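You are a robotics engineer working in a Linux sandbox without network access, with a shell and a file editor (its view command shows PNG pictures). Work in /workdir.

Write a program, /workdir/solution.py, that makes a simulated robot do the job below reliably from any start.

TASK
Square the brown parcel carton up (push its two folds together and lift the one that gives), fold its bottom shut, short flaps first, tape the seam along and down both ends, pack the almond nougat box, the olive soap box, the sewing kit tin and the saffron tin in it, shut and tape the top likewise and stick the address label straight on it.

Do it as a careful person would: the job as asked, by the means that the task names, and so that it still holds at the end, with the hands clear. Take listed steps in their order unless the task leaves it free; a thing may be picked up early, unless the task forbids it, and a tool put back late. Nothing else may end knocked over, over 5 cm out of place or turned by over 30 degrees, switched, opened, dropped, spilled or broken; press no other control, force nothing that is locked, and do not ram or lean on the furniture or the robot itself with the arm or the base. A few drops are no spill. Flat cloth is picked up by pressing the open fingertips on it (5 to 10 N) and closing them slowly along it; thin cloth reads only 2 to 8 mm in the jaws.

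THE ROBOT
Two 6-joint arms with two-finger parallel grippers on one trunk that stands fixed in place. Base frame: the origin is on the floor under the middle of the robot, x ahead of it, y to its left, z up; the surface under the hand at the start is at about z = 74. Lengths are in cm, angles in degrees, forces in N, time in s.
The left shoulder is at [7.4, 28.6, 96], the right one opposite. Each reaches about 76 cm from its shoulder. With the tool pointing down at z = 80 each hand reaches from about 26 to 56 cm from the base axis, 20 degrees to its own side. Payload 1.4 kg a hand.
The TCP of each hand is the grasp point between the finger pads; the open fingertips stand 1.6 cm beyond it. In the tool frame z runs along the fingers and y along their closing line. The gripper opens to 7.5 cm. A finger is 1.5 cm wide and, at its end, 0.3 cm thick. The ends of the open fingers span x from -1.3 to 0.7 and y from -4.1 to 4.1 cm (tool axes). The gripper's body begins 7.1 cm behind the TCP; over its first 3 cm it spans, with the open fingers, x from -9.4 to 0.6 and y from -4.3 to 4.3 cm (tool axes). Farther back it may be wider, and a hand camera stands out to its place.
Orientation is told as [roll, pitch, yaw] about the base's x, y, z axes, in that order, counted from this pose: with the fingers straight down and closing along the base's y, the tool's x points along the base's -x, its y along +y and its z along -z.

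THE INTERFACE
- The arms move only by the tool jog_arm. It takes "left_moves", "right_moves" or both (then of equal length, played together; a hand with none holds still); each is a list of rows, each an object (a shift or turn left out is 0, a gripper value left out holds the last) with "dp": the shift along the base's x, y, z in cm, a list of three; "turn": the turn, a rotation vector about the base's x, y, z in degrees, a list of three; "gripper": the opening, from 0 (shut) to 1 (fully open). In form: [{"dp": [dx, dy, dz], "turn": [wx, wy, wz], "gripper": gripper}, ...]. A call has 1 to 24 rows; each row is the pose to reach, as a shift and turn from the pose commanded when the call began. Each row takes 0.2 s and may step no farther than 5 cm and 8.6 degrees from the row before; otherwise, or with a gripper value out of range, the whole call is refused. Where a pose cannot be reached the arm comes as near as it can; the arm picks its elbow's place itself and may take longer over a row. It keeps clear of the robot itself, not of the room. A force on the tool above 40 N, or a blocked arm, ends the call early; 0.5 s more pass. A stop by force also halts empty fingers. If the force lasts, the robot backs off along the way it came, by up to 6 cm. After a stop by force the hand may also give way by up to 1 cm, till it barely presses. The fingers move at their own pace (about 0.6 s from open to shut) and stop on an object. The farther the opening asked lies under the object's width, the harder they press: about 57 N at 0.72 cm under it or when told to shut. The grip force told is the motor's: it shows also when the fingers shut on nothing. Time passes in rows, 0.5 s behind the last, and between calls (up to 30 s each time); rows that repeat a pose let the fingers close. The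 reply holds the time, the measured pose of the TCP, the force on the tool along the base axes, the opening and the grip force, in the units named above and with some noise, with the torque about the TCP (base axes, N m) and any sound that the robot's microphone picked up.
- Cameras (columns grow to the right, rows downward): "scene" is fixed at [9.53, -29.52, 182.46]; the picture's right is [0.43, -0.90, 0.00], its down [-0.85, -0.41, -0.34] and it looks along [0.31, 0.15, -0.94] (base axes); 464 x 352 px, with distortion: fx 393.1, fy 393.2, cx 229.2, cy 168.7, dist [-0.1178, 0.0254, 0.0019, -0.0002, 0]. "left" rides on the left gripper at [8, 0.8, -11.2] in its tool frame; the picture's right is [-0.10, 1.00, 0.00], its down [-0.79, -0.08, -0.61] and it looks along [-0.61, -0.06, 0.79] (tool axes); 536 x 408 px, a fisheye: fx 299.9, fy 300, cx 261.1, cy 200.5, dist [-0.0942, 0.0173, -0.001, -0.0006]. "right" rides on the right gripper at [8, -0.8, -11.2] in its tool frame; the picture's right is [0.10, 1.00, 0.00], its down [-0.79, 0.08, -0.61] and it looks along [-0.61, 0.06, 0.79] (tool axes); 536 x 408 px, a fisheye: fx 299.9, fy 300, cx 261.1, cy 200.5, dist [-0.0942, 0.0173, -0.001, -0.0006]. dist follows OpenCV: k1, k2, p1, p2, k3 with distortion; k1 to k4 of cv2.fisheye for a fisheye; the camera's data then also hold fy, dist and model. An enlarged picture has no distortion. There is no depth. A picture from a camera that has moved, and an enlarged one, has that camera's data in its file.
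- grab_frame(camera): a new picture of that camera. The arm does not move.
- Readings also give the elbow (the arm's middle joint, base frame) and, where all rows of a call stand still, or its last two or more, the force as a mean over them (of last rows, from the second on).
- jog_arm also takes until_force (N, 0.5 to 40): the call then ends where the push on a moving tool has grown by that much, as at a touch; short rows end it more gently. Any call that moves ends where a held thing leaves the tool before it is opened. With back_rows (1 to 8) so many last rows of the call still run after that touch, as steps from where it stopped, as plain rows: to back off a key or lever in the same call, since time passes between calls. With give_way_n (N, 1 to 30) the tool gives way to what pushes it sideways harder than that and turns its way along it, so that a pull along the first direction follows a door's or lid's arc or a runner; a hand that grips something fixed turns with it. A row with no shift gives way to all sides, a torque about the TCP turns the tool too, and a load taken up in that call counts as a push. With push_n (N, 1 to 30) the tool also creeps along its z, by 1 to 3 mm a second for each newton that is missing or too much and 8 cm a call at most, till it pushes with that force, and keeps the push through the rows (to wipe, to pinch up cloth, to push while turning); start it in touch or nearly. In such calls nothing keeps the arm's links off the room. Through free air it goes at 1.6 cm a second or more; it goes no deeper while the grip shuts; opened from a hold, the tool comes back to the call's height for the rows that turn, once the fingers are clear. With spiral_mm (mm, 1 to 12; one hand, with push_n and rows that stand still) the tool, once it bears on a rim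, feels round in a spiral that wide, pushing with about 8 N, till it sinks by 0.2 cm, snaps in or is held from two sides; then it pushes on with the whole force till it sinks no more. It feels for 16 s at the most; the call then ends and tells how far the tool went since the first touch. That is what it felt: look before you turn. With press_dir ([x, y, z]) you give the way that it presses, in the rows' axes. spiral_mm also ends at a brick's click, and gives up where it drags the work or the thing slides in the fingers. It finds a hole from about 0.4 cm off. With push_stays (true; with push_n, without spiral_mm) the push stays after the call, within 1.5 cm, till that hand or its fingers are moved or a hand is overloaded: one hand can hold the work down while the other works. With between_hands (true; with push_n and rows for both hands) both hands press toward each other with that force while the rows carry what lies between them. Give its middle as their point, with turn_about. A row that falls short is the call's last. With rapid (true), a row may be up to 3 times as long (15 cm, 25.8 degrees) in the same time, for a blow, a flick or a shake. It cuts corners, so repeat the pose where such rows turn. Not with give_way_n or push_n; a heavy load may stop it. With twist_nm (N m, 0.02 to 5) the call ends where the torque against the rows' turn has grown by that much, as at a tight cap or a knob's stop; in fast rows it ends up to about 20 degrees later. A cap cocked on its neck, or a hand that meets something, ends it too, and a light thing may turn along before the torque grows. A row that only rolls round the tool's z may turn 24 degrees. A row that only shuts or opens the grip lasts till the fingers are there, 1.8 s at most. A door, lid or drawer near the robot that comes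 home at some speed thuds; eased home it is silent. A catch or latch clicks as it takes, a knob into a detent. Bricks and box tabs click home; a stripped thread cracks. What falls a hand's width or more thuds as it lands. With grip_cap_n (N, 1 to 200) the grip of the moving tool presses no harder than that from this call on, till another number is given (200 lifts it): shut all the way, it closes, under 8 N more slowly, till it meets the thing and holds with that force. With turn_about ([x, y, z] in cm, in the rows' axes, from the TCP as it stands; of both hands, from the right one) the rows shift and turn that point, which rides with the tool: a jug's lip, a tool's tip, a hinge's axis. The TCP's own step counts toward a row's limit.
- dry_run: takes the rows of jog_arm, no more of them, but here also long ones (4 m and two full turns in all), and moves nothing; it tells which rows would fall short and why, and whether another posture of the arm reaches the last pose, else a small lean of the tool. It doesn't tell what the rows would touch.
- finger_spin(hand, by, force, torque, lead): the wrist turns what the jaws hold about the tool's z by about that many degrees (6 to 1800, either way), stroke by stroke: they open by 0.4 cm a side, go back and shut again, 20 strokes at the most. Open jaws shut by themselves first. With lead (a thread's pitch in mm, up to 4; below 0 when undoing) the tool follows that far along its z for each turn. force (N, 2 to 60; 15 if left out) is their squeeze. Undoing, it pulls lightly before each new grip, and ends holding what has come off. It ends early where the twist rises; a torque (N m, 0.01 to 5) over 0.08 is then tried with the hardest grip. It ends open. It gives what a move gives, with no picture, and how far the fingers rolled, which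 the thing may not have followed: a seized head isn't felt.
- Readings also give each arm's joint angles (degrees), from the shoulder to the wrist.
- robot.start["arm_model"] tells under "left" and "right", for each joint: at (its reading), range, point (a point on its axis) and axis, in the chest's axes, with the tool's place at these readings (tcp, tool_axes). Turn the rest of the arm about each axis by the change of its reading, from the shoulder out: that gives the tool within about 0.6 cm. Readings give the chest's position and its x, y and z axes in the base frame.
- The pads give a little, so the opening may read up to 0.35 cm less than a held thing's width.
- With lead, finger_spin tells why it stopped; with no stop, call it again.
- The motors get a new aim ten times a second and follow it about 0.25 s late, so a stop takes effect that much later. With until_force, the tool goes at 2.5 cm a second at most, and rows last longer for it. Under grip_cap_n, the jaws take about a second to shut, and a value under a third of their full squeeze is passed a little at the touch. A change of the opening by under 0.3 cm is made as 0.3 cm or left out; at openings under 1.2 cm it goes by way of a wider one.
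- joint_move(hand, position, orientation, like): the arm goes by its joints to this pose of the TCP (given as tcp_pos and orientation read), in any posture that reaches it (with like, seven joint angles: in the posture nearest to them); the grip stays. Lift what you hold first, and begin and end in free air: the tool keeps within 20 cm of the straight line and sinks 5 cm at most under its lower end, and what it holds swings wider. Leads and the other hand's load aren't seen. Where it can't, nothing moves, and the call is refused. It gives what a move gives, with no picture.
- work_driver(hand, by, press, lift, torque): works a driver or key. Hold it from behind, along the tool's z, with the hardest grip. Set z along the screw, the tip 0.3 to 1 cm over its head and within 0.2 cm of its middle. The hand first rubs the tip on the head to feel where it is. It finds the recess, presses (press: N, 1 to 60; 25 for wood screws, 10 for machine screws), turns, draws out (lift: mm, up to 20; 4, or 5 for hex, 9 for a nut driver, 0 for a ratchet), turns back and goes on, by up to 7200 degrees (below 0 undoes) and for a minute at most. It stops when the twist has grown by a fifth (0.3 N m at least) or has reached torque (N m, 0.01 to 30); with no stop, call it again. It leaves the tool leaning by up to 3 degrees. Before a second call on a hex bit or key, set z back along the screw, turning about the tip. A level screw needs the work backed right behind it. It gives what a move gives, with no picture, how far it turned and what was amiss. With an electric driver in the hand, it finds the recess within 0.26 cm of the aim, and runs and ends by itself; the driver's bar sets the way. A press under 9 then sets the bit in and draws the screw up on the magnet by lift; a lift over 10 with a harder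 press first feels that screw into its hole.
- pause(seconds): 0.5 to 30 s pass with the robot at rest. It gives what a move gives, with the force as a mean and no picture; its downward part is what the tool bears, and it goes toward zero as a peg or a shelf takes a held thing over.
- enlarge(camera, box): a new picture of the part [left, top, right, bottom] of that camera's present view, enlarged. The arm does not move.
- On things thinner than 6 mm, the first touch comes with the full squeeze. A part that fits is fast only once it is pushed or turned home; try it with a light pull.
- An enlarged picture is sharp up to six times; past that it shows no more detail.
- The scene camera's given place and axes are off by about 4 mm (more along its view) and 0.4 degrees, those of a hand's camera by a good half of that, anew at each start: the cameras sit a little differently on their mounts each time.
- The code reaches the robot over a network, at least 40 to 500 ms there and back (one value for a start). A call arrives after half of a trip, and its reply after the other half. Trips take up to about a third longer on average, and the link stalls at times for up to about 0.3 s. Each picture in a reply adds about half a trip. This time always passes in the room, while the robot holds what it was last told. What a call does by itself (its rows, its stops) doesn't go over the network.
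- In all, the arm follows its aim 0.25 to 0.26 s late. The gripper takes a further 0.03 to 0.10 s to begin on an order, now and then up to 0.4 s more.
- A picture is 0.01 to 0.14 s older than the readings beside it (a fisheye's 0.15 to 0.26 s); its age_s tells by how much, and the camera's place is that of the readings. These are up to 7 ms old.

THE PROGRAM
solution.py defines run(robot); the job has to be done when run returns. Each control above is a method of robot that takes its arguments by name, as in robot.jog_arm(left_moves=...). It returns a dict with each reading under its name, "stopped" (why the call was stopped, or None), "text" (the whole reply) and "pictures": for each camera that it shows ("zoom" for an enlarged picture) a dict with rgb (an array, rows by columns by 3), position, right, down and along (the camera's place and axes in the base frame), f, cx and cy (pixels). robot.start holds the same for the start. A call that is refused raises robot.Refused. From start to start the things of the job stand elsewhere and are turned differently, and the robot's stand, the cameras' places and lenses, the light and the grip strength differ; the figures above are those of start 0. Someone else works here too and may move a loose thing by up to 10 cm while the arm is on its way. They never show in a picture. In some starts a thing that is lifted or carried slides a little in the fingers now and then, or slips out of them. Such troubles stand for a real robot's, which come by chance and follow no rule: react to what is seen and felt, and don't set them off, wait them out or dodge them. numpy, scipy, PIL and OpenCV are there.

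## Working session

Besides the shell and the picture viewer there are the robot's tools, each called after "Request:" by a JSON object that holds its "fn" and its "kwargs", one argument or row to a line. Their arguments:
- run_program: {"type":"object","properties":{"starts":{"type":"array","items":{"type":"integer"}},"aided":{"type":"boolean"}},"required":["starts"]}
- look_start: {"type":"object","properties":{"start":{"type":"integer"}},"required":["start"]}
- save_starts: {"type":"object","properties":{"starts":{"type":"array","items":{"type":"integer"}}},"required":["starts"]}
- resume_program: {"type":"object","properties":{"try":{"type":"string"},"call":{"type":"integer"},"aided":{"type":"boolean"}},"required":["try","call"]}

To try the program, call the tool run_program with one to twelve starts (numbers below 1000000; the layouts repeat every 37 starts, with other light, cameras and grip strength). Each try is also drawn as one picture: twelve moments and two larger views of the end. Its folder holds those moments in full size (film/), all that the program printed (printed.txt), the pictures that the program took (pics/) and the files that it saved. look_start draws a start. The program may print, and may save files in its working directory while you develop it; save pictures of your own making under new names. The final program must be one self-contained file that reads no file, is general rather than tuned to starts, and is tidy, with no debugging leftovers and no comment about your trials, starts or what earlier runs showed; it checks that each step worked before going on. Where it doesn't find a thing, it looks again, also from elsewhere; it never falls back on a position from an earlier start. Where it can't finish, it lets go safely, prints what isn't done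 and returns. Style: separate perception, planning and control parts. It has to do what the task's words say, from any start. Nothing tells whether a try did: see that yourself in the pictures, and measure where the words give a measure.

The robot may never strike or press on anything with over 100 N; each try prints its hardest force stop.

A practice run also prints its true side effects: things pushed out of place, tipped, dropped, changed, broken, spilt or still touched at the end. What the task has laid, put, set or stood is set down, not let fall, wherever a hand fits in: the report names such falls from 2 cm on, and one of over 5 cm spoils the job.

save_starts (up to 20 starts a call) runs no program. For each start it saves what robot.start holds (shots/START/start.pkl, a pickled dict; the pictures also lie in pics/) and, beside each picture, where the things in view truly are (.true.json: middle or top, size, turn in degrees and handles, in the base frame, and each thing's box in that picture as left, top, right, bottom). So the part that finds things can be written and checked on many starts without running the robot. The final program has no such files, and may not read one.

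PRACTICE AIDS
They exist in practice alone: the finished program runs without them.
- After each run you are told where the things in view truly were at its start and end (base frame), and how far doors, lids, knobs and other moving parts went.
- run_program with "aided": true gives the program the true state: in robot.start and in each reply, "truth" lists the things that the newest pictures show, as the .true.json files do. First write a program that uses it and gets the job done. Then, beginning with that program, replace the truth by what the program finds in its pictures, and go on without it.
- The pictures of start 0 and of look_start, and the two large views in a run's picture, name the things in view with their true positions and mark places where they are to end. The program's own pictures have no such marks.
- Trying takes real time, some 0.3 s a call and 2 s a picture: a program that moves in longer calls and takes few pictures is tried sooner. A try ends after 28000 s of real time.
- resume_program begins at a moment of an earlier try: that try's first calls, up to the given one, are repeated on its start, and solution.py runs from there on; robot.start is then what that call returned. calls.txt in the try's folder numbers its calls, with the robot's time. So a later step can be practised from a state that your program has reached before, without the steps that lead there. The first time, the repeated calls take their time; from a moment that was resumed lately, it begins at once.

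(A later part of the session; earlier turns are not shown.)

```bash
cd /workdir; ls
```

```text
__pycache__
mk.sh
mont.py
pics
res.py
runs
shots
solution.py
src
start0
v
```

```bash
cd /workdir; cat src/geom.py; cat src/dev0.py
```

```text
import math

import cv2
import numpy as np
from scipy import ndimage, optimize
from scipy.spatial.transform import Rotation

# ======================================================================================
# Geometry: poses are 4x4 matrices in the base frame, lengths in cm, angles in degrees
# ======================================================================================

TABLE = 74.0
EX, EY, EZ = np.eye(3)
TOOL_DOWN = np.diag([-1.0, 1.0, -1.0])
HANDS = ("left", "right")


def vec(*v):
    return np.array(v, float)


def unit(v):
    return np.asarray(v, float) / np.linalg.norm(v)


def sind(a):
    return np.sin(np.radians(a))


def cosd(a):
    return np.cos(np.radians(a))


def wrap(a, period=360.0):
    return (a + period / 2) % period - period / 2


def rot(axis, angle):
    return Rotation.from_rotvec(unit(axis) * angle, degrees=True).as_matrix()


def from_rotvec(w):
    return Rotation.from_rotvec(w, degrees=True).as_matrix()


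def rotvec(R):
    return Rotation.from_matrix(R).as_rotvec(degrees=True)


def pose(p=(0, 0, 0), R=np.eye(3)):
    T = np.eye(4)
    T[:3, :3], T[:3, 3] = R, p
    return T


def inv(T):
    return pose(-T[:3, :3].T @ T[:3, 3], T[:3, :3].T)


def apply(T, points):
    return np.asarray(points, float) @ T[:3, :3].T + T[:3, 3]


def shifted(T, d):
    return pose(T[:3, 3] + np.asarray(d, float), T[:3, :3])


def turn_about(point, axis, angle):
    R = rot(axis, angle)
    return pose(np.asarray(point, float) - R @ np.asarray(point, float), R)


def blend(A, B, s):
    w = rotvec(B[:3, :3] @ A[:3, :3].T)
    return pose(A[:3, 3] + s * (B[:3, 3] - A[:3, 3]), from_rotvec(s * w) @ A[:3, :3])


def apart(A, B):
    """Distance and angle between two poses."""
    return np.linalg.norm(A[:3, 3] - B[:3, 3]), np.linalg.norm(rotvec(B[:3, :3] @ A[:3, :3].T))


def tool_axes(z, y):
    """Tool orientation with the fingers along z, closing as nearly along y as they can."""
    z = unit(z)
    y = unit(np.asarray(y, float) - z * (z @ np.asarray(y, float)))
    return np.column_stack([np.cross(y, z), y, z])


def down(yaw=0.0, lean=0.0, side=0.0):
    """Fingers down at this yaw; lean swings them away from the camera's side, side to the left."""
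    return rot(EZ, yaw) @ rot(EX, side) @ rot(EY, -lean) @ TOOL_DOWN


def yaw_of(v):
    return math.degrees(math.atan2(v[1], v[0]))


def heading(yaw):
    return vec(cosd(yaw), sind(yaw), 0.0)


# ======================================================================================
# Arm kinematics. Joints: base yaw, shoulder, elbow, wrist pitch, wrist yaw, roll
# ======================================================================================

ARM_FOOT = {"left": vec(6, 30, 96), "right": vec(6, -30, 96)}
MIRROR = {"left": -1.0, "right": 1.0}
JOINT_LOW = vec(-148, -88, 2, -88, 2, -118)
JOINT_HIGH = vec(173, 118, 175, 88, 178, 118)
SHOULDER_OUT, UPPER_ARM, FOREARM, WRIST_LINK = 2.0, 26.4, (24.5, 6.0), 7.4
WRIST_TO_TCP = vec(4.4, 0.0, 16.63)
FLANGE_AXES = np.array([[0.0, 0, 1], [0, 1, 0], [-1, 0, 0]])


def arm_frames(hand, q):
    """Frames at the foot, shoulder, elbow, wrist pitch joint, wrist centre and TCP."""
    m = MIRROR[hand]
    foot = pose(ARM_FOOT[hand], rot(EZ, m * q[0]))
    shoulder = foot @ pose((SHOULDER_OUT, 0, 0), rot(EY, q[1]))
    elbow = shoulder @ pose((0, 0, UPPER_ARM), rot(EY, q[2] - 90))
    pitch = elbow @ pose((FOREARM[0], 0, FOREARM[1]), rot(EY, q[3]))
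    wrist = pitch @ pose((WRIST_LINK, 0, 0), rot(EZ, -m * (q[4] - 90)))
    tcp = wrist @ pose(R=rot(EX, m * q[5]) @ FLANGE_AXES) @ pose(WRIST_TO_TCP)
    return foot, shoulder, elbow, pitch, wrist, tcp


def joints_for(hand, T):
    """Elbow-up joint angles for a TCP pose and their least distance to a limit (below 0: out of reach)."""
    m = MIRROR[hand]
    w = T[:3, 3] - T[:3, :3] @ WRIST_TO_TCP - ARM_FOOT[hand]
    a = math.atan2(w[1], w[0])
    c, s = math.cos(a), math.sin(a)
    R = np.array([[c, s, 0], [-s, c, 0], [0, 0, 1]]) @ T[:3, :3]
    z = R[:, 2]
    swing = math.asin(max(-1.0, min(1.0, z[1])))
    phi = math.atan2(-z[2], z[0])
    if phi < -math.pi / 2:
        phi += 2 * math.pi
    up = vec(math.sin(phi), 0, math.cos(phi))
    roll = math.atan2(R[:, 1] @ up, -R[:, 0] @ up)
    r = math.hypot(w[0], w[1]) - SHOULDER_OUT - WRIST_LINK * math.cos(phi)
    h = w[2] + WRIST_LINK * math.sin(phi)
    fore, d = math.hypot(*FOREARM), math.hypot(r, h)
    spare = UPPER_ARM + fore - d
    bend = math.acos(max(-1.0, min(1.0, (d * d - UPPER_ARM ** 2 - fore ** 2) / (2 * UPPER_ARM * fore))))
    q2 = math.atan2(r, h) - math.atan2(fore * math.sin(bend), UPPER_ARM + fore * math.cos(bend))
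    q3 = bend + math.atan2(FOREARM[1], FOREARM[0])
    q = np.degrees([m * a, q2, q3, phi - q2 - q3 + math.pi / 2, math.pi / 2 - m * swing, m * roll])
    return q, min(np.min(q - JOINT_LOW), np.min(JOINT_HIGH - q), spare * 6.0)


def reach(hand, T):
    return joints_for(hand, T)[1]


JOINT_STIFFNESS = vec(80, 80, 80, 10, 10, 10)


def jacobian(hand, q):
    """Maps joint turns (rad) to the TCP's shift (m) and turn (rad)."""
    m = MIRROR[hand]
    foot, shoulder, elbow, pitch, wrist, tcp = arm_frames(hand, q)
    joints = [(foot, m * EZ), (shoulder, EY), (elbow, EY), (pitch, EY), (wrist, -m * EZ), (wrist, m * EX)]
    J = np.zeros((6, 6))
    for i, (T, a) in enumerate(joints):
        J[3:, i] = T[:3, :3] @ a
        J[:3, i] = np.cross(J[3:, i], tcp[:3, 3] - T[:3, 3]) / 100
    return J


def pressing(hand, T, force, point=None):
    """The pose to command so that the soft arm stands at T while it exerts this force at a point."""
    q = joints_for(hand, T)[0]
    lever = np.zeros(3) if point is None else (np.asarray(point, float) - T[:3, 3]) / 100
    torques = jacobian(hand, q).T @ np.concatenate([force, np.cross(lever, force)])
    return arm_frames(hand, q + np.degrees(torques / JOINT_STIFFNESS))[-1] @ inv(arm_frames(hand, q)[-1]) @ T




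def joint_path(hand, A, B, count=12):
    """Poses from A to B along which every joint turns steadily."""
    qa, qb = joints_for(hand, A)[0], joints_for(hand, B)[0]
    return [arm_frames(hand, qa + (qb - qa) * k / count)[-1] for k in range(1, count)] + [B]
class Camera:
    """A picture with its camera model."""

    def __init__(self, data):
        self.rgb = np.asarray(data["rgb"], np.uint8) if "rgb" in data else None
        self.T = pose(data["position"], Rotation.from_matrix(
            np.column_stack([data["right"], data["down"], data["along"]])).as_matrix())
        self.f = vec(data["f"], data.get("fy", data["f"]))
        self.c = vec(data["cx"], data["cy"])
        self.dist = np.array(data.get("dist", [0.0] * 5), float)
        self.fisheye = data.get("model") == "fisheye"

    def project(self, points):
        p = apply(inv(self.T), points)
        k = self.dist
        if self.fisheye:
            r = np.maximum(np.hypot(p[..., 0], p[..., 1]), 1e-9)
            t = np.minimum(np.arctan2(r, p[..., 2]), 1.6)
            t2 = t * t
            xy = p[..., :2] * (t * (1 + t2 * (k[0] + t2 * (k[1] + t2 * (k[2] + t2 * k[3])))) / r)[..., None]
        else:
            z = np.maximum(p[..., 2], 1e-3)
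            x, y = p[..., 0] / z, p[..., 1] / z
            r2 = np.minimum(x * x + y * y, 1.5)
            s = 1 + r2 * (k[0] + r2 * (k[1] + r2 * k[4]))
            xy = np.stack([x * s + 2 * k[2] * x * y + k[3] * (r2 + 2 * x * x),
                           y * s + k[2] * (r2 + 2 * y * y) + 2 * k[3] * x * y], -1)
        return xy * self.f + self.c

    def rays(self, pixels):
        pixels = np.asarray(pixels, float)
        xy = (pixels - self.c) / self.f
        k = self.dist
        if self.fisheye:
            r = np.maximum(np.linalg.norm(xy, axis=-1), 1e-9)
            t = r.copy()
            for _ in range(12):
                t2 = t * t
                t = np.minimum(r / (1 + t2 * (k[0] + t2 * (k[1] + t2 * (k[2] + t2 * k[3])))), 1.6)
            d = np.concatenate([xy * (np.sin(t) / r)[..., None], np.cos(t)[..., None]], -1)
        else:
            K = np.eye(3)
            xy = cv2.undistortPoints(xy.reshape(-1, 1, 2), K, k).reshape(xy.shape)
            d = np.concatenate([xy, np.ones_like(xy[..., :1])], -1)
            d /= np.linalg.norm(d, axis=-1, keepdims=True)
        return d @ self.T[:3, :3].T

    def on_plane(self, pixels, z):
        d = self.rays(pixels)
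        return self.T[:3, 3] + d * ((z - self.T[2, 3]) / d[..., 2])[..., None]


class Arms:
    def __init__(self, robot):
        self.robot = robot
        self.state = robot.start
        self.aim = {h: self.at(h) for h in HANDS}
        self.n = 0
        self.log = []

    def at(self, hand):
        R = Rotation.from_euler("xyz", self.state[hand + "_orientation"], degrees=True).as_matrix()
        return pose(self.state[hand + "_tcp_pos"], R @ TOOL_DOWN)

    def q(self, hand):
        return np.delete(np.array(self.state[hand + "_joint angles"], float), 2)

    def force(self, hand):
        return np.array(self.state[hand + "_ft_force"], float)

    def call(self, name, **args):
        reply = getattr(self.robot, name)(**args)
        self.n += 1
        self.state = {**self.state, **reply}
        if reply.get("heard"): print("  HEARD", self.n, reply["heard"])
        for k in reply:
            if "out of reach" in k: print("  SHORT", self.n, k[:5], reply[k][:110])
        return reply

    def look(self, cam):
        return Camera(self.call("grab_frame", camera=cam)["pictures"][cam])

    def zoom(self, cam, box):
        return Camera(self.call("enlarge", camera=cam, box=[int(b) for b in box])["pictures"]["zoom"])

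    def zoom_at(self, P, r):
        if not hasattr(self, 'scene'): self.scene = self.look('scene')
        s = self.scene
        u, v = s.project(np.array(P, float))
        k = r * s.f[0] / np.linalg.norm(np.array(P) - s.T[:3, 3])
        return self.zoom("scene", [max(0, u - k), max(0, v - k * .76), min(464, u + k), min(352, v + k * .76)])

    def move(self, left=None, right=None, step=3.0, turn=7.0, grip=None, hold=0, **opts):
        """Play way points (a pose or a list of poses per hand) in step with each other."""
        ways = {h: [w] if isinstance(w, np.ndarray) else list(w) for h, w in zip(HANDS, (left, right)) if w is not None}
        count = max(len(w) for w in ways.values())
        rows = {h: [] for h in ways}
        last = {h: self.aim[h] for h in ways}
        for i in range(count):
            goal = {h: w[min(i, len(w) - 1)] for h, w in ways.items()}
            n = max(1, *(math.ceil(max(d / step, a / turn) - 1e-6) for d, a in (apart(last[h], goal[h]) for h in ways)))
            for h in ways:
                rows[h] += [blend(last[h], goal[h], (k + 1) / n) for k in range(n)]
            last = goal
        for h in ways:
            rows[h] += [last[h]] * hold
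            m = min(reach(h, T) for T in rows[h])
            if m < 0: print("  !! out of reach", h, round(m, 1), [np.round(joints_for(h, T)[0]) for T in rows[h] if reach(h, T) == m][0])
        total = len(next(iter(rows.values())))
        for k in range(0, total, 24):
            args = {}
            for h in ways:
                A = self.aim[h]
                args[h + "_moves"] = [dict(dp=(T[:3, 3] - A[:3, 3]).tolist(), turn=rotvec(T[:3, :3] @ A[:3, :3].T).tolist(),
                                           **({} if not grip or h not in grip else {"gripper": float(grip[h]) / 7.5}))
                                      for T in rows[h][k:k + 24]]
            t0 = self.state["time_s"]
            reply = self.call("jog_arm", **args, **opts)
            nr = len(next(iter(args.values())))
            if not reply["stopped"] and reply["time_s"] - t0 < 0.2 * nr + 0.45: print("  !! SHORT call", self.n, nr, round(reply["time_s"] - t0, 1))
            if reply["stopped"]:
                print("  stopped:", self.n, reply["stopped"])
                for h in ways:
                    self.aim[h] = self.at(h)
                return reply["stopped"]
            for h in ways:
                self.aim[h] = rows[h][k:k + 24][-1]
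            self.log.append((self.n, dict(self.aim), {k: v for k, v in self.state.items() if k not in ("pictures", "text", "arm_model")}))
            import pickle; pickle.dump(self.log, open("log.pkl", "wb"))
        return None

    def go(self, hand, T, grip=None, **opts):
        return self.move(**{hand: T}, grip=None if grip is None else {hand: grip}, **opts)

    def grip(self, hand, w, **opts):
        return self.go(hand, self.aim[hand], grip=w, **opts)

    def show(self, tag="", hands=HANDS):
        s = f"[{self.n}] {tag}"
        for h in hands:
            T, A = self.at(h), self.aim[h]
            s += f" | {h[0]} {np.round(T[:3, 3], 1)} e{np.round(T[:3, 3] - A[:3, 3], 1)} r{np.round(rotvec(T[:3, :3] @ A[:3, :3].T), 0)} F{np.round(self.force(h), 0)} o{self.state[h + '_opening']}"
        print(s)

    def truth(self):
        return {t["name"].replace("brown parcel carton ", ""): t for t in self.state.get("truth", [])}


np.set_printoptions(suppress=True, linewidth=200)


def angles(a, tag=""):
    T = a.truth()
    print(f"[{a.n}] {tag}", {k.replace(" flap", "").replace("bottom", "b").replace("top", "t"): t["now"] for k, t in T.items() if "now" in t and (abs(t["now"]) > 3 and "back wall" not in k)},
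          T.get("inside", {}).get("top"), T.get("inside", {}).get("yaw"))


def tip(p, R):
    """TCP pose that puts the fingertip at p."""
    return pose(np.array(p, float) - R @ vec(-0.3, 0, 1.6), R)


def P(h, p, R, F=(0, 0, 0)):
    return pressing(h, tip(p, R), np.array(F, float), p)


def play(a, W, **o):
    return a.move(left=[w[0] for w in W], right=[w[1] for w in W], **{'hold': 1, **o})


def rep(a, tag='', cam='scene'):
    a.show(tag)
    a.look(cam)
    angles(a)


def side_axes(h, phi, beta=32, cam=-1):
    s = -MIRROR[h]
    z = vec(sind(beta) * cosd(phi), -s * cosd(beta), -sind(beta) * sind(phi))
    x = cam * vec(-cosd(beta) * cosd(phi), -s * sind(beta), cosd(beta) * sind(phi))
    return np.column_stack([x, np.cross(z, x), z])


def begin(robot):
    a = Arms(robot)
    if 'AIM0' in globals():
        a.n = N0
        if AIM0: a.aim = {h: np.array(T) for h, T in AIM0.items()}
    return a


def hzoom(a, hand, p, r):
    T = a.at(hand); m = MIRROR[hand]
    C = T @ pose((8, -.8 * m, -11.2), np.array([[.1 * m, 1, 0], [-.79, .08 * m, -.61], [-.61, .06 * m, .79]]).T)
    c = Camera(dict(position=C[:3, 3], right=C[:3, 0], down=C[:3, 1], along=C[:3, 2], f=300, cx=261, cy=200, dist=[-.0942, .0173, -.001, -.0006], model='fisheye'))
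    u, v = c.project(np.array(p, float)); k = max(45, r * 300 / np.linalg.norm(np.array(p) - C[:3, 3]))
    return a.zoom(hand, [max(0, u - k), max(0, v - k * .76), min(536, u + k), min(408, v + k * .76)])


def dry(a, **ways):
    args = {h + "_moves": [dict(dp=(T[:3, 3] - a.aim[h][:3, 3]).tolist(), turn=rotvec(T[:3, :3] @ a.aim[h][:3, :3].T).tolist()) for T in w] for h, w in ways.items()}
    r = a.robot.dry_run(**args); a.n += 1
    print('dry:', r['text'][:600])
```

```bash
cd /workdir; cat src/e_tip.py src/e_square.py src/e_up.py src/e_flap.py src/e_gun.py; cat mk.sh res.py mont.py
```

```text
def side(h, c, half, phi, F, beta=32, yaw=0, cam=-1):
    s = -MIRROR[h]; Z = rot(EZ, yaw)
    p = np.array(c, float) + Z @ vec(0, s * half, 0)
    R = Z @ side_axes(h, phi, beta, cam)
    return pressing(h, pose(p - R @ vec(.5 if cam>0 else -1.0, 0, 1.6), R), Z @ vec(0, -s * F, 0), p)

def both(c, phi, F, half=12.35, **k):
    return side('left', c, half, phi, F, **k), side('right', c, half, phi, F, **k)

def jgo(a, left=None, right=None, **o):
    W={h:joint_path(h,a.aim[h],T) for h,T in (('left',left),('right',right)) if T is not None}
    return a.move(**W,**{'turn':8.3,'step':4.5,**o})

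def walls(a):
    T=a.truth(); return {k:(T[k]['centre'],T[k].get('now'),T[k].get('tilt')) for k in ('left wall','right wall','back wall','front wall') if k in T}
def put(R, local, p):
    return pose(np.array(p, float) - R @ np.array(local, float), R)

def gap(a):
    return np.linalg.norm(apply(a.at('left'),(0,0,1.6))-apply(a.at('right'),(0,0,1.6)))

def sq(X,YL,YE,t,f,dn=0,side=None):
    L=vec(X,YL+(YE-YL)*np.clip((t-50)/45,0,1),74); c=L+vec(0,-24-17*cosd(t),17*sind(t)+.5); e=unit(c-L)
    R=down(0,8+min(t,100)*.1,np.interp(t,(0,50,100,130,170),(0,5,-35,-35,-10)) if side is None else side)
    return P('left',L+.4*EY+np.interp(t,(35,50),(0,1.3))*EZ,down(0,8,-22-np.clip(t-30,0,70)*.4),f*e-np.interp(t,(30,40),(1.5,0))*EZ),pressing('right',put(R,(-.3,.6,0),c),-f*e-dn*EZ,c)

def square(a, L0, yaw0, X, YL, YE):
    u0=heading(yaw0-90)
    R0=down(yaw0,8,0)
    hi=lambda h: pose(np.r_[a.at(h)[:2,3],max(94,a.at(h)[2,3])],a.at(h)[:3,:3])
    a.move(left=[hi('left'),tip(L0-1.5*u0+16*EZ,R0),tip(L0-1.5*u0+6*EZ,R0)],right=[hi('right'),tip(L0+42*u0+16*EZ,R0),tip(L0+42*u0+6*EZ,R0)],grip={'left':0,'right':0},hold=1,step=4)
    a.move(left=tip(L0-1.5*u0-.5*EZ,R0),right=tip(L0+42*u0-.5*EZ,R0),hold=1,step=1.5)
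    H=7
    def flat(s,f,h,lean):
        yaw=yaw0*(1-s); L=L0+s*(vec(X,YL,74)-L0); e=unit(heading(yaw-90)*41+h*EZ)
        return P('left',L-.4*e,down(yaw,8,-lean),f*e-2*EZ),P('right',L+41.5*e,down(yaw,8,0),-f*e)
    play(a,[flat(0,0,0,0),flat(0,8,0,0),flat(0,8,H,0)]+[flat(s,8,H,22*s*s) for s in (.25,.5,.75,1)],step=1.5)
    g0=gap(a); f0=8
    for f in (11,14,17,20,23,26,29,32,35):
        play(a,[flat(1,f,H,22)],step=1.5,hold=1); g=gap(a); print(f,round(g-g0,2),end='; ')
        if g<g0-.6: break
        g0=g
    rep(a,'pushed')
    play(a,[sq(X,YL,YE,t,f) for t,f in ((27,min(f,20)),(33,10),(40,6),(50,4))]+[sq(X,YL,YE,t,3 if t<90 else 1.5,np.interp(t,(80,100),(0,3))) for t in range(55,101,5)],step=2); rep(a,'100')

def start_truth(a):
    T=a.truth()
    c=T['inside']; yaw=c['yaw']+90
    L=np.r_[c['top'][:2],74]+4.5*heading(yaw)+12*heading(yaw+90)
    return L,yaw,T['red tape gun']['centre'][1]
def standup(a, c, Xf, Yf, names=('left bottom flap','right bottom flap'), cap=12, shear=0):
    # c: centre of lying tube
    depth=2.0; zp=81.0; L0=68
    xe=c[0]-5.05-8.5
    ys={'left':c[1]+12.2+shear,'right':c[1]-12.2+shear}
    G={h:pose((xe+depth,ys[h],zp),down(0,L0)) for h in HANDS}
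    back={h:G[h]@pose((0,0,-4.8)) for h in HANDS}
    up={h:shifted(back[h],(0,0,12)) for h in HANDS}
    a.move(**{h:shifted(a.aim[h],(0,0,max(0,97-a.aim[h][2,3]))) for h in HANDS},step=4)
    jgo(a,up['left'],up['right'],grip={'left':5,'right':5})
    a.move(left=back['left'],right=back['right'],hold=2); rep(a,'back'); a.look('left'); a.look('right')
    a.move(left=G['left'],right=G['right'],step=1.5,hold=1); a.show('in')
    a.move(left=G['left'],right=G['right'],grip={'left':0,'right':0},hold=6,grip_cap_n=cap); rep(a,'pinched')
    r0=vec(-(27.1-depth),0,zp-74)
    def at(t):
        r=rot(EY,t)@r0
        s=min(1,t/60)
        xend=Xf-8.7+(rot(EY,60)@r0)[0]
        x=(xe+depth)*(1-s)+xend*s if t<=60 else Xf-8.7+r[0]
        return [pose((x,(c[1]+shear)*(1-s)+Yf*s-MIRROR[h]*12.2,74+r[2]),down(0,L0-min(t,60))) for h in HANDS]
    for ts in ((5,10,15,20,25,30),(35,40,45,50,55,60),(65,70,75,80,85,90)):
        play(a,[at(t) for t in ts],step=1.5); rep(a,f'tilt {ts[-1]}')
C=vec(40.5,-3,92.4)
def sf(h,t,r=6,x=-2.5,side=25,F=0):
    s=-MIRROR[h]
    p=C+vec(x,s*(12.2-r*sind(t)+.5*cosd(t)),r*cosd(t)+.4*sind(t))
    return P(h,p,down(0,12,-s*side),-F*vec(0,s*cosd(t),sind(t)))
def lf(h,t,r=6.5,F=0,y=0):
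    s=-1 if h=='left' else 1
    p=C+vec(s*(8.7-r*sind(t)+.8*cosd(t)),y-MIRROR[h]*1.0,.4+r*cosd(t)+.4*sind(t))
    return P(h,p,down(0,10 if h=='left' else 25,MIRROR[h]*38),-F*vec(s*cosd(t),0,sind(t)))
def sg(h,t,r=6,F=0,lean=20):
    s=-MIRROR[h]
    p=C+vec(0,s*(12.2-r*sind(t)+.7*cosd(t)),r*cosd(t)+.4*sind(t))
    return P(h,p,down(-90*s,lean),-F*vec(0,s*cosd(t),sind(t)))
def lg(h,t,r=5.8,F=0,y=0):
    s=-1 if h=='left' else 1
    p=C+vec(s*(8.7-r*sind(t)+.8*cosd(t)),y,.4+r*cosd(t)+.4*sind(t))
    return P(h,p,down(0,5 if h=='left' else 25-t/6,MIRROR[h]*40),-F*vec(s*cosd(t),0,sind(t)))
def hold(y,z,F=0,lean=35):
    return P('right',C+vec(0,y,z),down(90,lean),-F*EZ)
ROLLER=vec(14.1,-5.1,0); COM=vec(2,0,0)
def gun_at(r,t,g):
    X=-cosd(g)*EZ-sind(g)*t; Y=-cosd(g)*t+sind(g)*EZ
    return pose(r,np.column_stack([X,Y,np.cross(X,Y)]))@pose(-ROLLER)
def loaded(h,T,loads):
    q=joints_for(h,T)[0]; w=np.zeros(6)
    for F,p in loads: w+=np.r_[F,np.cross((p-T[:3,3])/100,F)]
    return arm_frames(h,q+np.degrees(jacobian(h,q).T@w/JOINT_STIFFNESS))[-1]@inv(arm_frames(h,q)[-1])@T
def gtruth(a,tag=''):
    t=a.truth().get('red tape gun'); print(tag,{k:v for k,v in t.items() if k not in('name','box')} if t else None)
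GF=pose((-4.5,-1.7,0),down(180))
def gcmd(G,F=(0,0,0),g=GF):
    return loaded('left',G@g,[(vec(0,0,4),apply(G,COM)),(np.array(F,float),apply(G,ROLLER))])
def grep(a,tag,g=GF):
    G=a.at('left')@inv(g); 
    print(f'[{a.n}]',tag,'roller',np.round(apply(G,ROLLER),1),'X',np.round(G[:3,0],2),'F',a.state['left_ft_force'],'M',a.state['left_wrist_torque'],a.state['left_opening'],a.state.get('sound',''))
def gun_true(a):
    t=a.truth()['red tape gun']; c=np.array(t['centre']); m=np.array(t['handles'][0])
    Y=a.at('left')[:3,1]; d=c-m
    n=unit(np.cross(d,Y)); X=rot(n,-math.degrees(math.atan2(1.7,9.4)))@unit(d)
    return pose(c,np.column_stack([X,np.cross(n,X),n]))
def gun_at2(r,g):
    return gun_at(np.array(r,float),-EY,g)
g57=np.array([[0.9377, 0.1003, 0.3328, -12.7132], [-0.0946, 0.995, -0.0336, -1.6697], [-0.3345, 0.0, 0.9424, -0.622], [0.0, 0.0, 0.0, 1.0]])
g57[:3,:3]=Rotation.from_matrix(g57[:3,:3]).as_matrix()
#!/bin/bash
# experiment build: geom + dev0 + stdin
cat /workdir/src/geom.py /workdir/src/dev0.py "$@" - > /workdir/solution.py
python3 -m py_compile /workdir/solution.py
import sys,glob,pickle
# res.py run call -> prints code that restores the commanded poses
run=sorted(glob.glob(f'/workdir/runs/{sys.argv[1]}*'))[-1]; n=int(sys.argv[2])
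L=[e for e in pickle.load(open(run+'/log.pkl','rb')) if e[0]<=n]
print(f"N0={n}\nAIM0=",{h:T.round(6).tolist() for h,T in L[-1][1].items()} if L else None)
import sys,glob,cv2,numpy as np
# mont.py run pattern cols scale [first last]
run=sorted(glob.glob(f'/workdir/runs/*{sys.argv[1]}*'))[-1] if sys.argv[1]!='-' else sorted(glob.glob('/workdir/runs/*'))[-1]
fs=sorted(f for p in sys.argv[2].split(',') for f in glob.glob(f'{run}/{p}'))
cols=int(sys.argv[3]); sc=float(sys.argv[4])
if len(sys.argv)>5: fs=eval('fs['+sys.argv[5]+']') if ':' in sys.argv[5] else [fs[int(i)] for i in sys.argv[5].split(',')]
W,H=int(464*sc),int(352*sc)
ims=[]
for f in fs:
    im=cv2.resize(cv2.imread(f),(W,H),interpolation=cv2.INTER_CUBIC if sc>1 else cv2.INTER_AREA)
    cv2.putText(im,f.split('/')[-1][:-4],(3,14),0,0.5,(0,255,255),1); ims.append(im)
while len(ims)%cols: ims.append(np.zeros((H,W,3),np.uint8))
cv2.imwrite('/workdir/v/m.png',np.vstack([np.hstack(ims[i:i+cols]) for i in range(0,len(ims),cols)]))
print(run,len(fs))
```

```bash
cd /workdir; cat /tmp/lay.py; python3 /tmp/lay.py | head -60; cat /tmp/s3.py
```

```text
import json,glob,numpy as np
for s in range(37):
    T={}
    for f in glob.glob(f'/workdir/shots/{s}/pics/*.true.json'):
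        for t in json.load(open(f))['things']: T[t['name']]=t
    if 'brown parcel carton' in T:
        c=T['brown parcel carton']; yaw=c['yaw']+90; P=np.array(c['centre'][:2])
    else:
        c=T['brown parcel carton inside']; yaw=c['yaw']+90; P=np.array(c['top'][:2])+4.5*np.array([np.cos(np.radians(yaw)),np.sin(np.radians(yaw))])
    L=P+12*np.array([-np.sin(np.radians(yaw)),np.cos(np.radians(yaw))])
    g=T.get('red tape gun',{}).get('centre',[np.nan]*2); l=T.get('address label',{}).get('centre',[np.nan]*2)
    G=[T[k]['centre'][:2] for k in ('almond nougat box','olive soap box','sewing kit tin','saffron tin') if k in T]
    print(s,f'L {L[0]:.0f},{L[1]:.0f} y{yaw:.0f} gun {g[0]:.0f},{g[1]:.0f} lab {l[0]:.0f},{l[1]:.0f} |',' '.join(f'{x:.0f},{y:.0f}' for x,y in G))
0 L 33,15 y15 gun nan,nan lab 47,42 | 30,-40 44,-32 55,-32 59,-43
1 L 38,11 y3 gun 47,22 lab 58,37 | 44,-51 39,-35 59,-41 58,-27
2 L 41,26 y0 gun 44,36 lab 46,52 | 35,-33 27,-21 47,-31 58,-33
3 L 41,21 y24 gun nan,nan lab 58,49 | 51,-40 47,-28 59,-26 70,-40
4 L 38,5 y-16 gun 40,15 lab 50,32 | 47,-53 35,-49 25,-43 54,-36
5 L 47,19 y-5 gun 51,30 lab 51,46 | 46,-35 33,-28 64,-33 64,-13
6 L 48,11 y11 gun 48,22 lab 37,37 | 35,-40 58,-48 51,-37 30,-30
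7 L 46,16 y0 gun 49,26 lab 50,42 | 60,-44 39,-31 51,-30 36,-47
8 L 48,9 y-8 gun 55,18 lab 56,33 | 46,-52 50,-40 69,-39 66,-28
9 L 43,10 y4 gun 48,20 lab 47,39 | 34,-50 53,-49 41,-36 62,-42
10 L 50,22 y0 gun 42,32 lab 42,49 | 34,-35 30,-22 45,-25 56,-37
11 L 45,6 y-6 gun 47,16 lab 47,32 | 38,-53 36,-40 60,-44 57,-53
12 L 43,11 y7 gun 45,21 lab 39,36 | 33,-49 35,-37 63,-33 46,-44
13 L 39,22 y5 gun 41,31 lab 42,48 | 30,-38 37,-25 54,-27 42,-37
14 L 39,27 y-4 gun nan,nan lab 44,52 | 31,-30 28,-19 44,-23 55,-34
15 L 32,12 y23 gun 43,22 lab 56,37 | 32,-47 36,-34 54,-36 47,-48
16 L 47,17 y-19 gun 46,31 lab 46,49 | 38,-38 29,-24 58,-12 57,-32
17 L 45,7 y11 gun 60,19 lab 62,38 | 46,-45 61,-38 69,-50 70,-26
18 L 36,22 y0 gun 39,32 lab 40,48 | 30,-35 35,-27 54,-27 44,-38
19 L 38,21 y-2 gun 40,31 lab 51,47 | 27,-38 32,-24 56,-34 44,-34
20 L 38,22 y1 gun nan,nan lab 54,47 | 34,-38 33,-24 48,-28 54,-39
21 L 35,17 y5 gun 52,26 lab 42,43 | 48,-33 34,-30 70,-31 62,-45
22 L 36,12 y8 gun 36,22 lab 33,36 | 22,-51 35,-35 56,-34 42,-46
23 L 51,19 y0 gun 52,27 lab 40,43 | 51,-31 38,-41 35,-22 63,-40
24 L 32,21 y2 gun 46,31 lab 50,46 | 36,-38 26,-26 50,-22 50,-38
25 L 32,12 y4 gun 43,26 lab 40,42 | 54,-30 36,-37 56,-43 27,-35
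26 L 52,11 y-18 gun 41,22 lab 39,38 | 34,-48 34,-36 56,-38 46,-42
27 L 41,12 y0 gun 44,22 lab 46,38 | 57,-49 29,-37 57,-34 43,-42
28 L 45,15 y3 gun nan,nan lab 57,42 | 49,-41 38,-30 56,-32 65,-41
29 L 36,7 y13 gun 46,16 lab 37,32 | 31,-47 50,-51 55,-38 45,-39
30 L 51,16 y0 gun 54,26 lab 56,42 | 42,-43 44,-31 69,-36 60,-40
31 L 57,4 y-14 gun 52,16 lab 41,34 | 38,-52 42,-41 53,-41 64,-48
32 L 42,17 y-3 gun 45,26 lab 48,41 | 36,-39 32,-30 48,-36 58,-48
33 L 36,22 y0 gun 39,32 lab 40,48 | 30,-35 44,-38 41,-26 54,-36
34 L 34,19 y-1 gun 38,27 lab 35,42 | 33,-43 34,-35 50,-30 54,-43
35 L 54,23 y-19 gun nan,nan lab 53,54 | 50,-33 43,-21 64,-19 62,-28
36 L 29,4 y27 gun 46,16 lab 37,33 | 28,-41 40,-52 58,-36 57,-58
exec(open('/workdir/src/geom.py').read()); exec(open('/workdir/src/e_gun.py').read())
np.set_printoptions(suppress=True,linewidth=200)
HAND=np.array([(-4.4,0,-16.6,3.7),(-4.4,0,-12,3.7),(-1,3,-8.5,2.2),(-1,-3,-8.5,2.2),(-7.5,3,-8.5,2.2),(-7.5,-3,-8.5,2.2),(-.3,0,.5,1.4),(-2,0,-3.5,2.5),(8,0,-12,2.8),(3,0,-13,1.5)])
GUN=np.array([(x,-1.7,0,1.8) for x in (-14,-11,-8,-5)]+[(3.7+2.8*cosd(u),.9+2.8*sind(u),0,2.9) for u in range(0,360,60)])
def balls(T,B): return np.c_[apply(T,B[:,:3]),B[:,3]]
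def arm(h,T):
    q,m=joints_for(h,T); f=arm_frames(h,q)
    return np.vstack([balls(f[1],np.array([(0,0,z,4.2) for z in (0,7,14,20,26.4)])),balls(f[2],np.array([(x,0,6,3.7) for x in (3,7,11,15,20,24.5)])),balls(f[4],np.array([(0,0,0,3.7)])),balls(T,HAND)]),m
def gap(A,B): return (np.linalg.norm(A[:,None,:3]-B[None,:,:3],axis=2)-A[:,None,3]-B[None,:,3]).min()
def grip(L,k): return pose((14.1-L,-1.7,0),rot(EY,90-k))
def room(B,foot):
    leaf=np.where(B[:,2]-B[:,3]>101,B[:,2]-B[:,3]-101+np.maximum(0,(foot-B[:,0])*.85+(B[:,2]-74)*.53-B[:,3]),(foot-B[:,0])*.85+(B[:,2]-74)*.53-B[:,3]).min()
    return leaf
def beam(B):
    d=np.hypot(np.maximum(B[:,0]-15.5,0),np.maximum(B[:,2]-85,0))-B[:,3]; return d.min()
def evaluate(X,Y,hd,L,k,top,foot,g2=45):
    t=heading(hd); n=heading(hd+90); c=vec(X,Y,top); g=grip(L,k)
    P1=[(-13.6,-4.5,-50),(-13.6,0,-45),(-4,1.25,-25)]; P2=[(4,1.25,0),(12.35,1.25,20),(13.6,-.5,g2),(13.6,-4.5,g2)]
    out={}
    def left(P):
        r=[]
        for s,z,ga in P:
            G=gun_at(c+s*t+z*EZ,t,ga); A,m=arm('left',G@g); r.append((A,balls(G,GUN),m))
        return r
    l1,l2=left(P1),left(P2)
    out['r1']=min(r[2] for r in l1)/4; out['r2']=min(r[2] for r in l2)/4
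    out['leaf']=min(room(np.vstack(r[:2]),foot) for r in l1); out['beam']=min(beam(np.vstack([r[0][11:],r[1]])) for r in l2)
    B2=np.vstack([np.vstack(r[:2]) for r in l2]); best=(-99,)
    for s in (-2,3,7):
      for yaw,lean,side in ((90,45,0),(70,45,15),(50,35,35),(20,20,50),(110,45,0),(80,60,0)):
        R=down(yaw,lean,side); p=c+6.5*n+s*t; A,m=arm('right',pose(p-R@vec(-.3,0,1.6),R))
        best=max(best,(min(gap(A[:-4],B2),gap(A[-2:],B2),m/4),s,yaw,lean,side))
    out['arms']=best[0]
    return min(out.values()),{k:round(float(v),1) for k,v in out.items()},best[1:]
if __name__=='__main__':
  for L,k in ((26.8,70),(24,70),(24,90),(24,105)):
    for top in (92.9,84.8):
      for (foot,edge,Ymax) in ((56,17,-4),(58,18,6),(70,27,3),(78,36,-2)):
        res=[]
        for hd in (-125,-135,-145,-155,-165):
          for X in np.arange(max(edge+11,31),foot-14,3):
            for Y in (Ymax-4,Ymax):
              res.append((evaluate(X,Y,hd,L,k,top,foot),hd,int(X),Y))
        res.sort(key=lambda r:-r[0][0]); r=res[0]; print(L,k,top,(foot,edge,Ymax),r[1:],round(r[0][0],1),r[0][1:])
```

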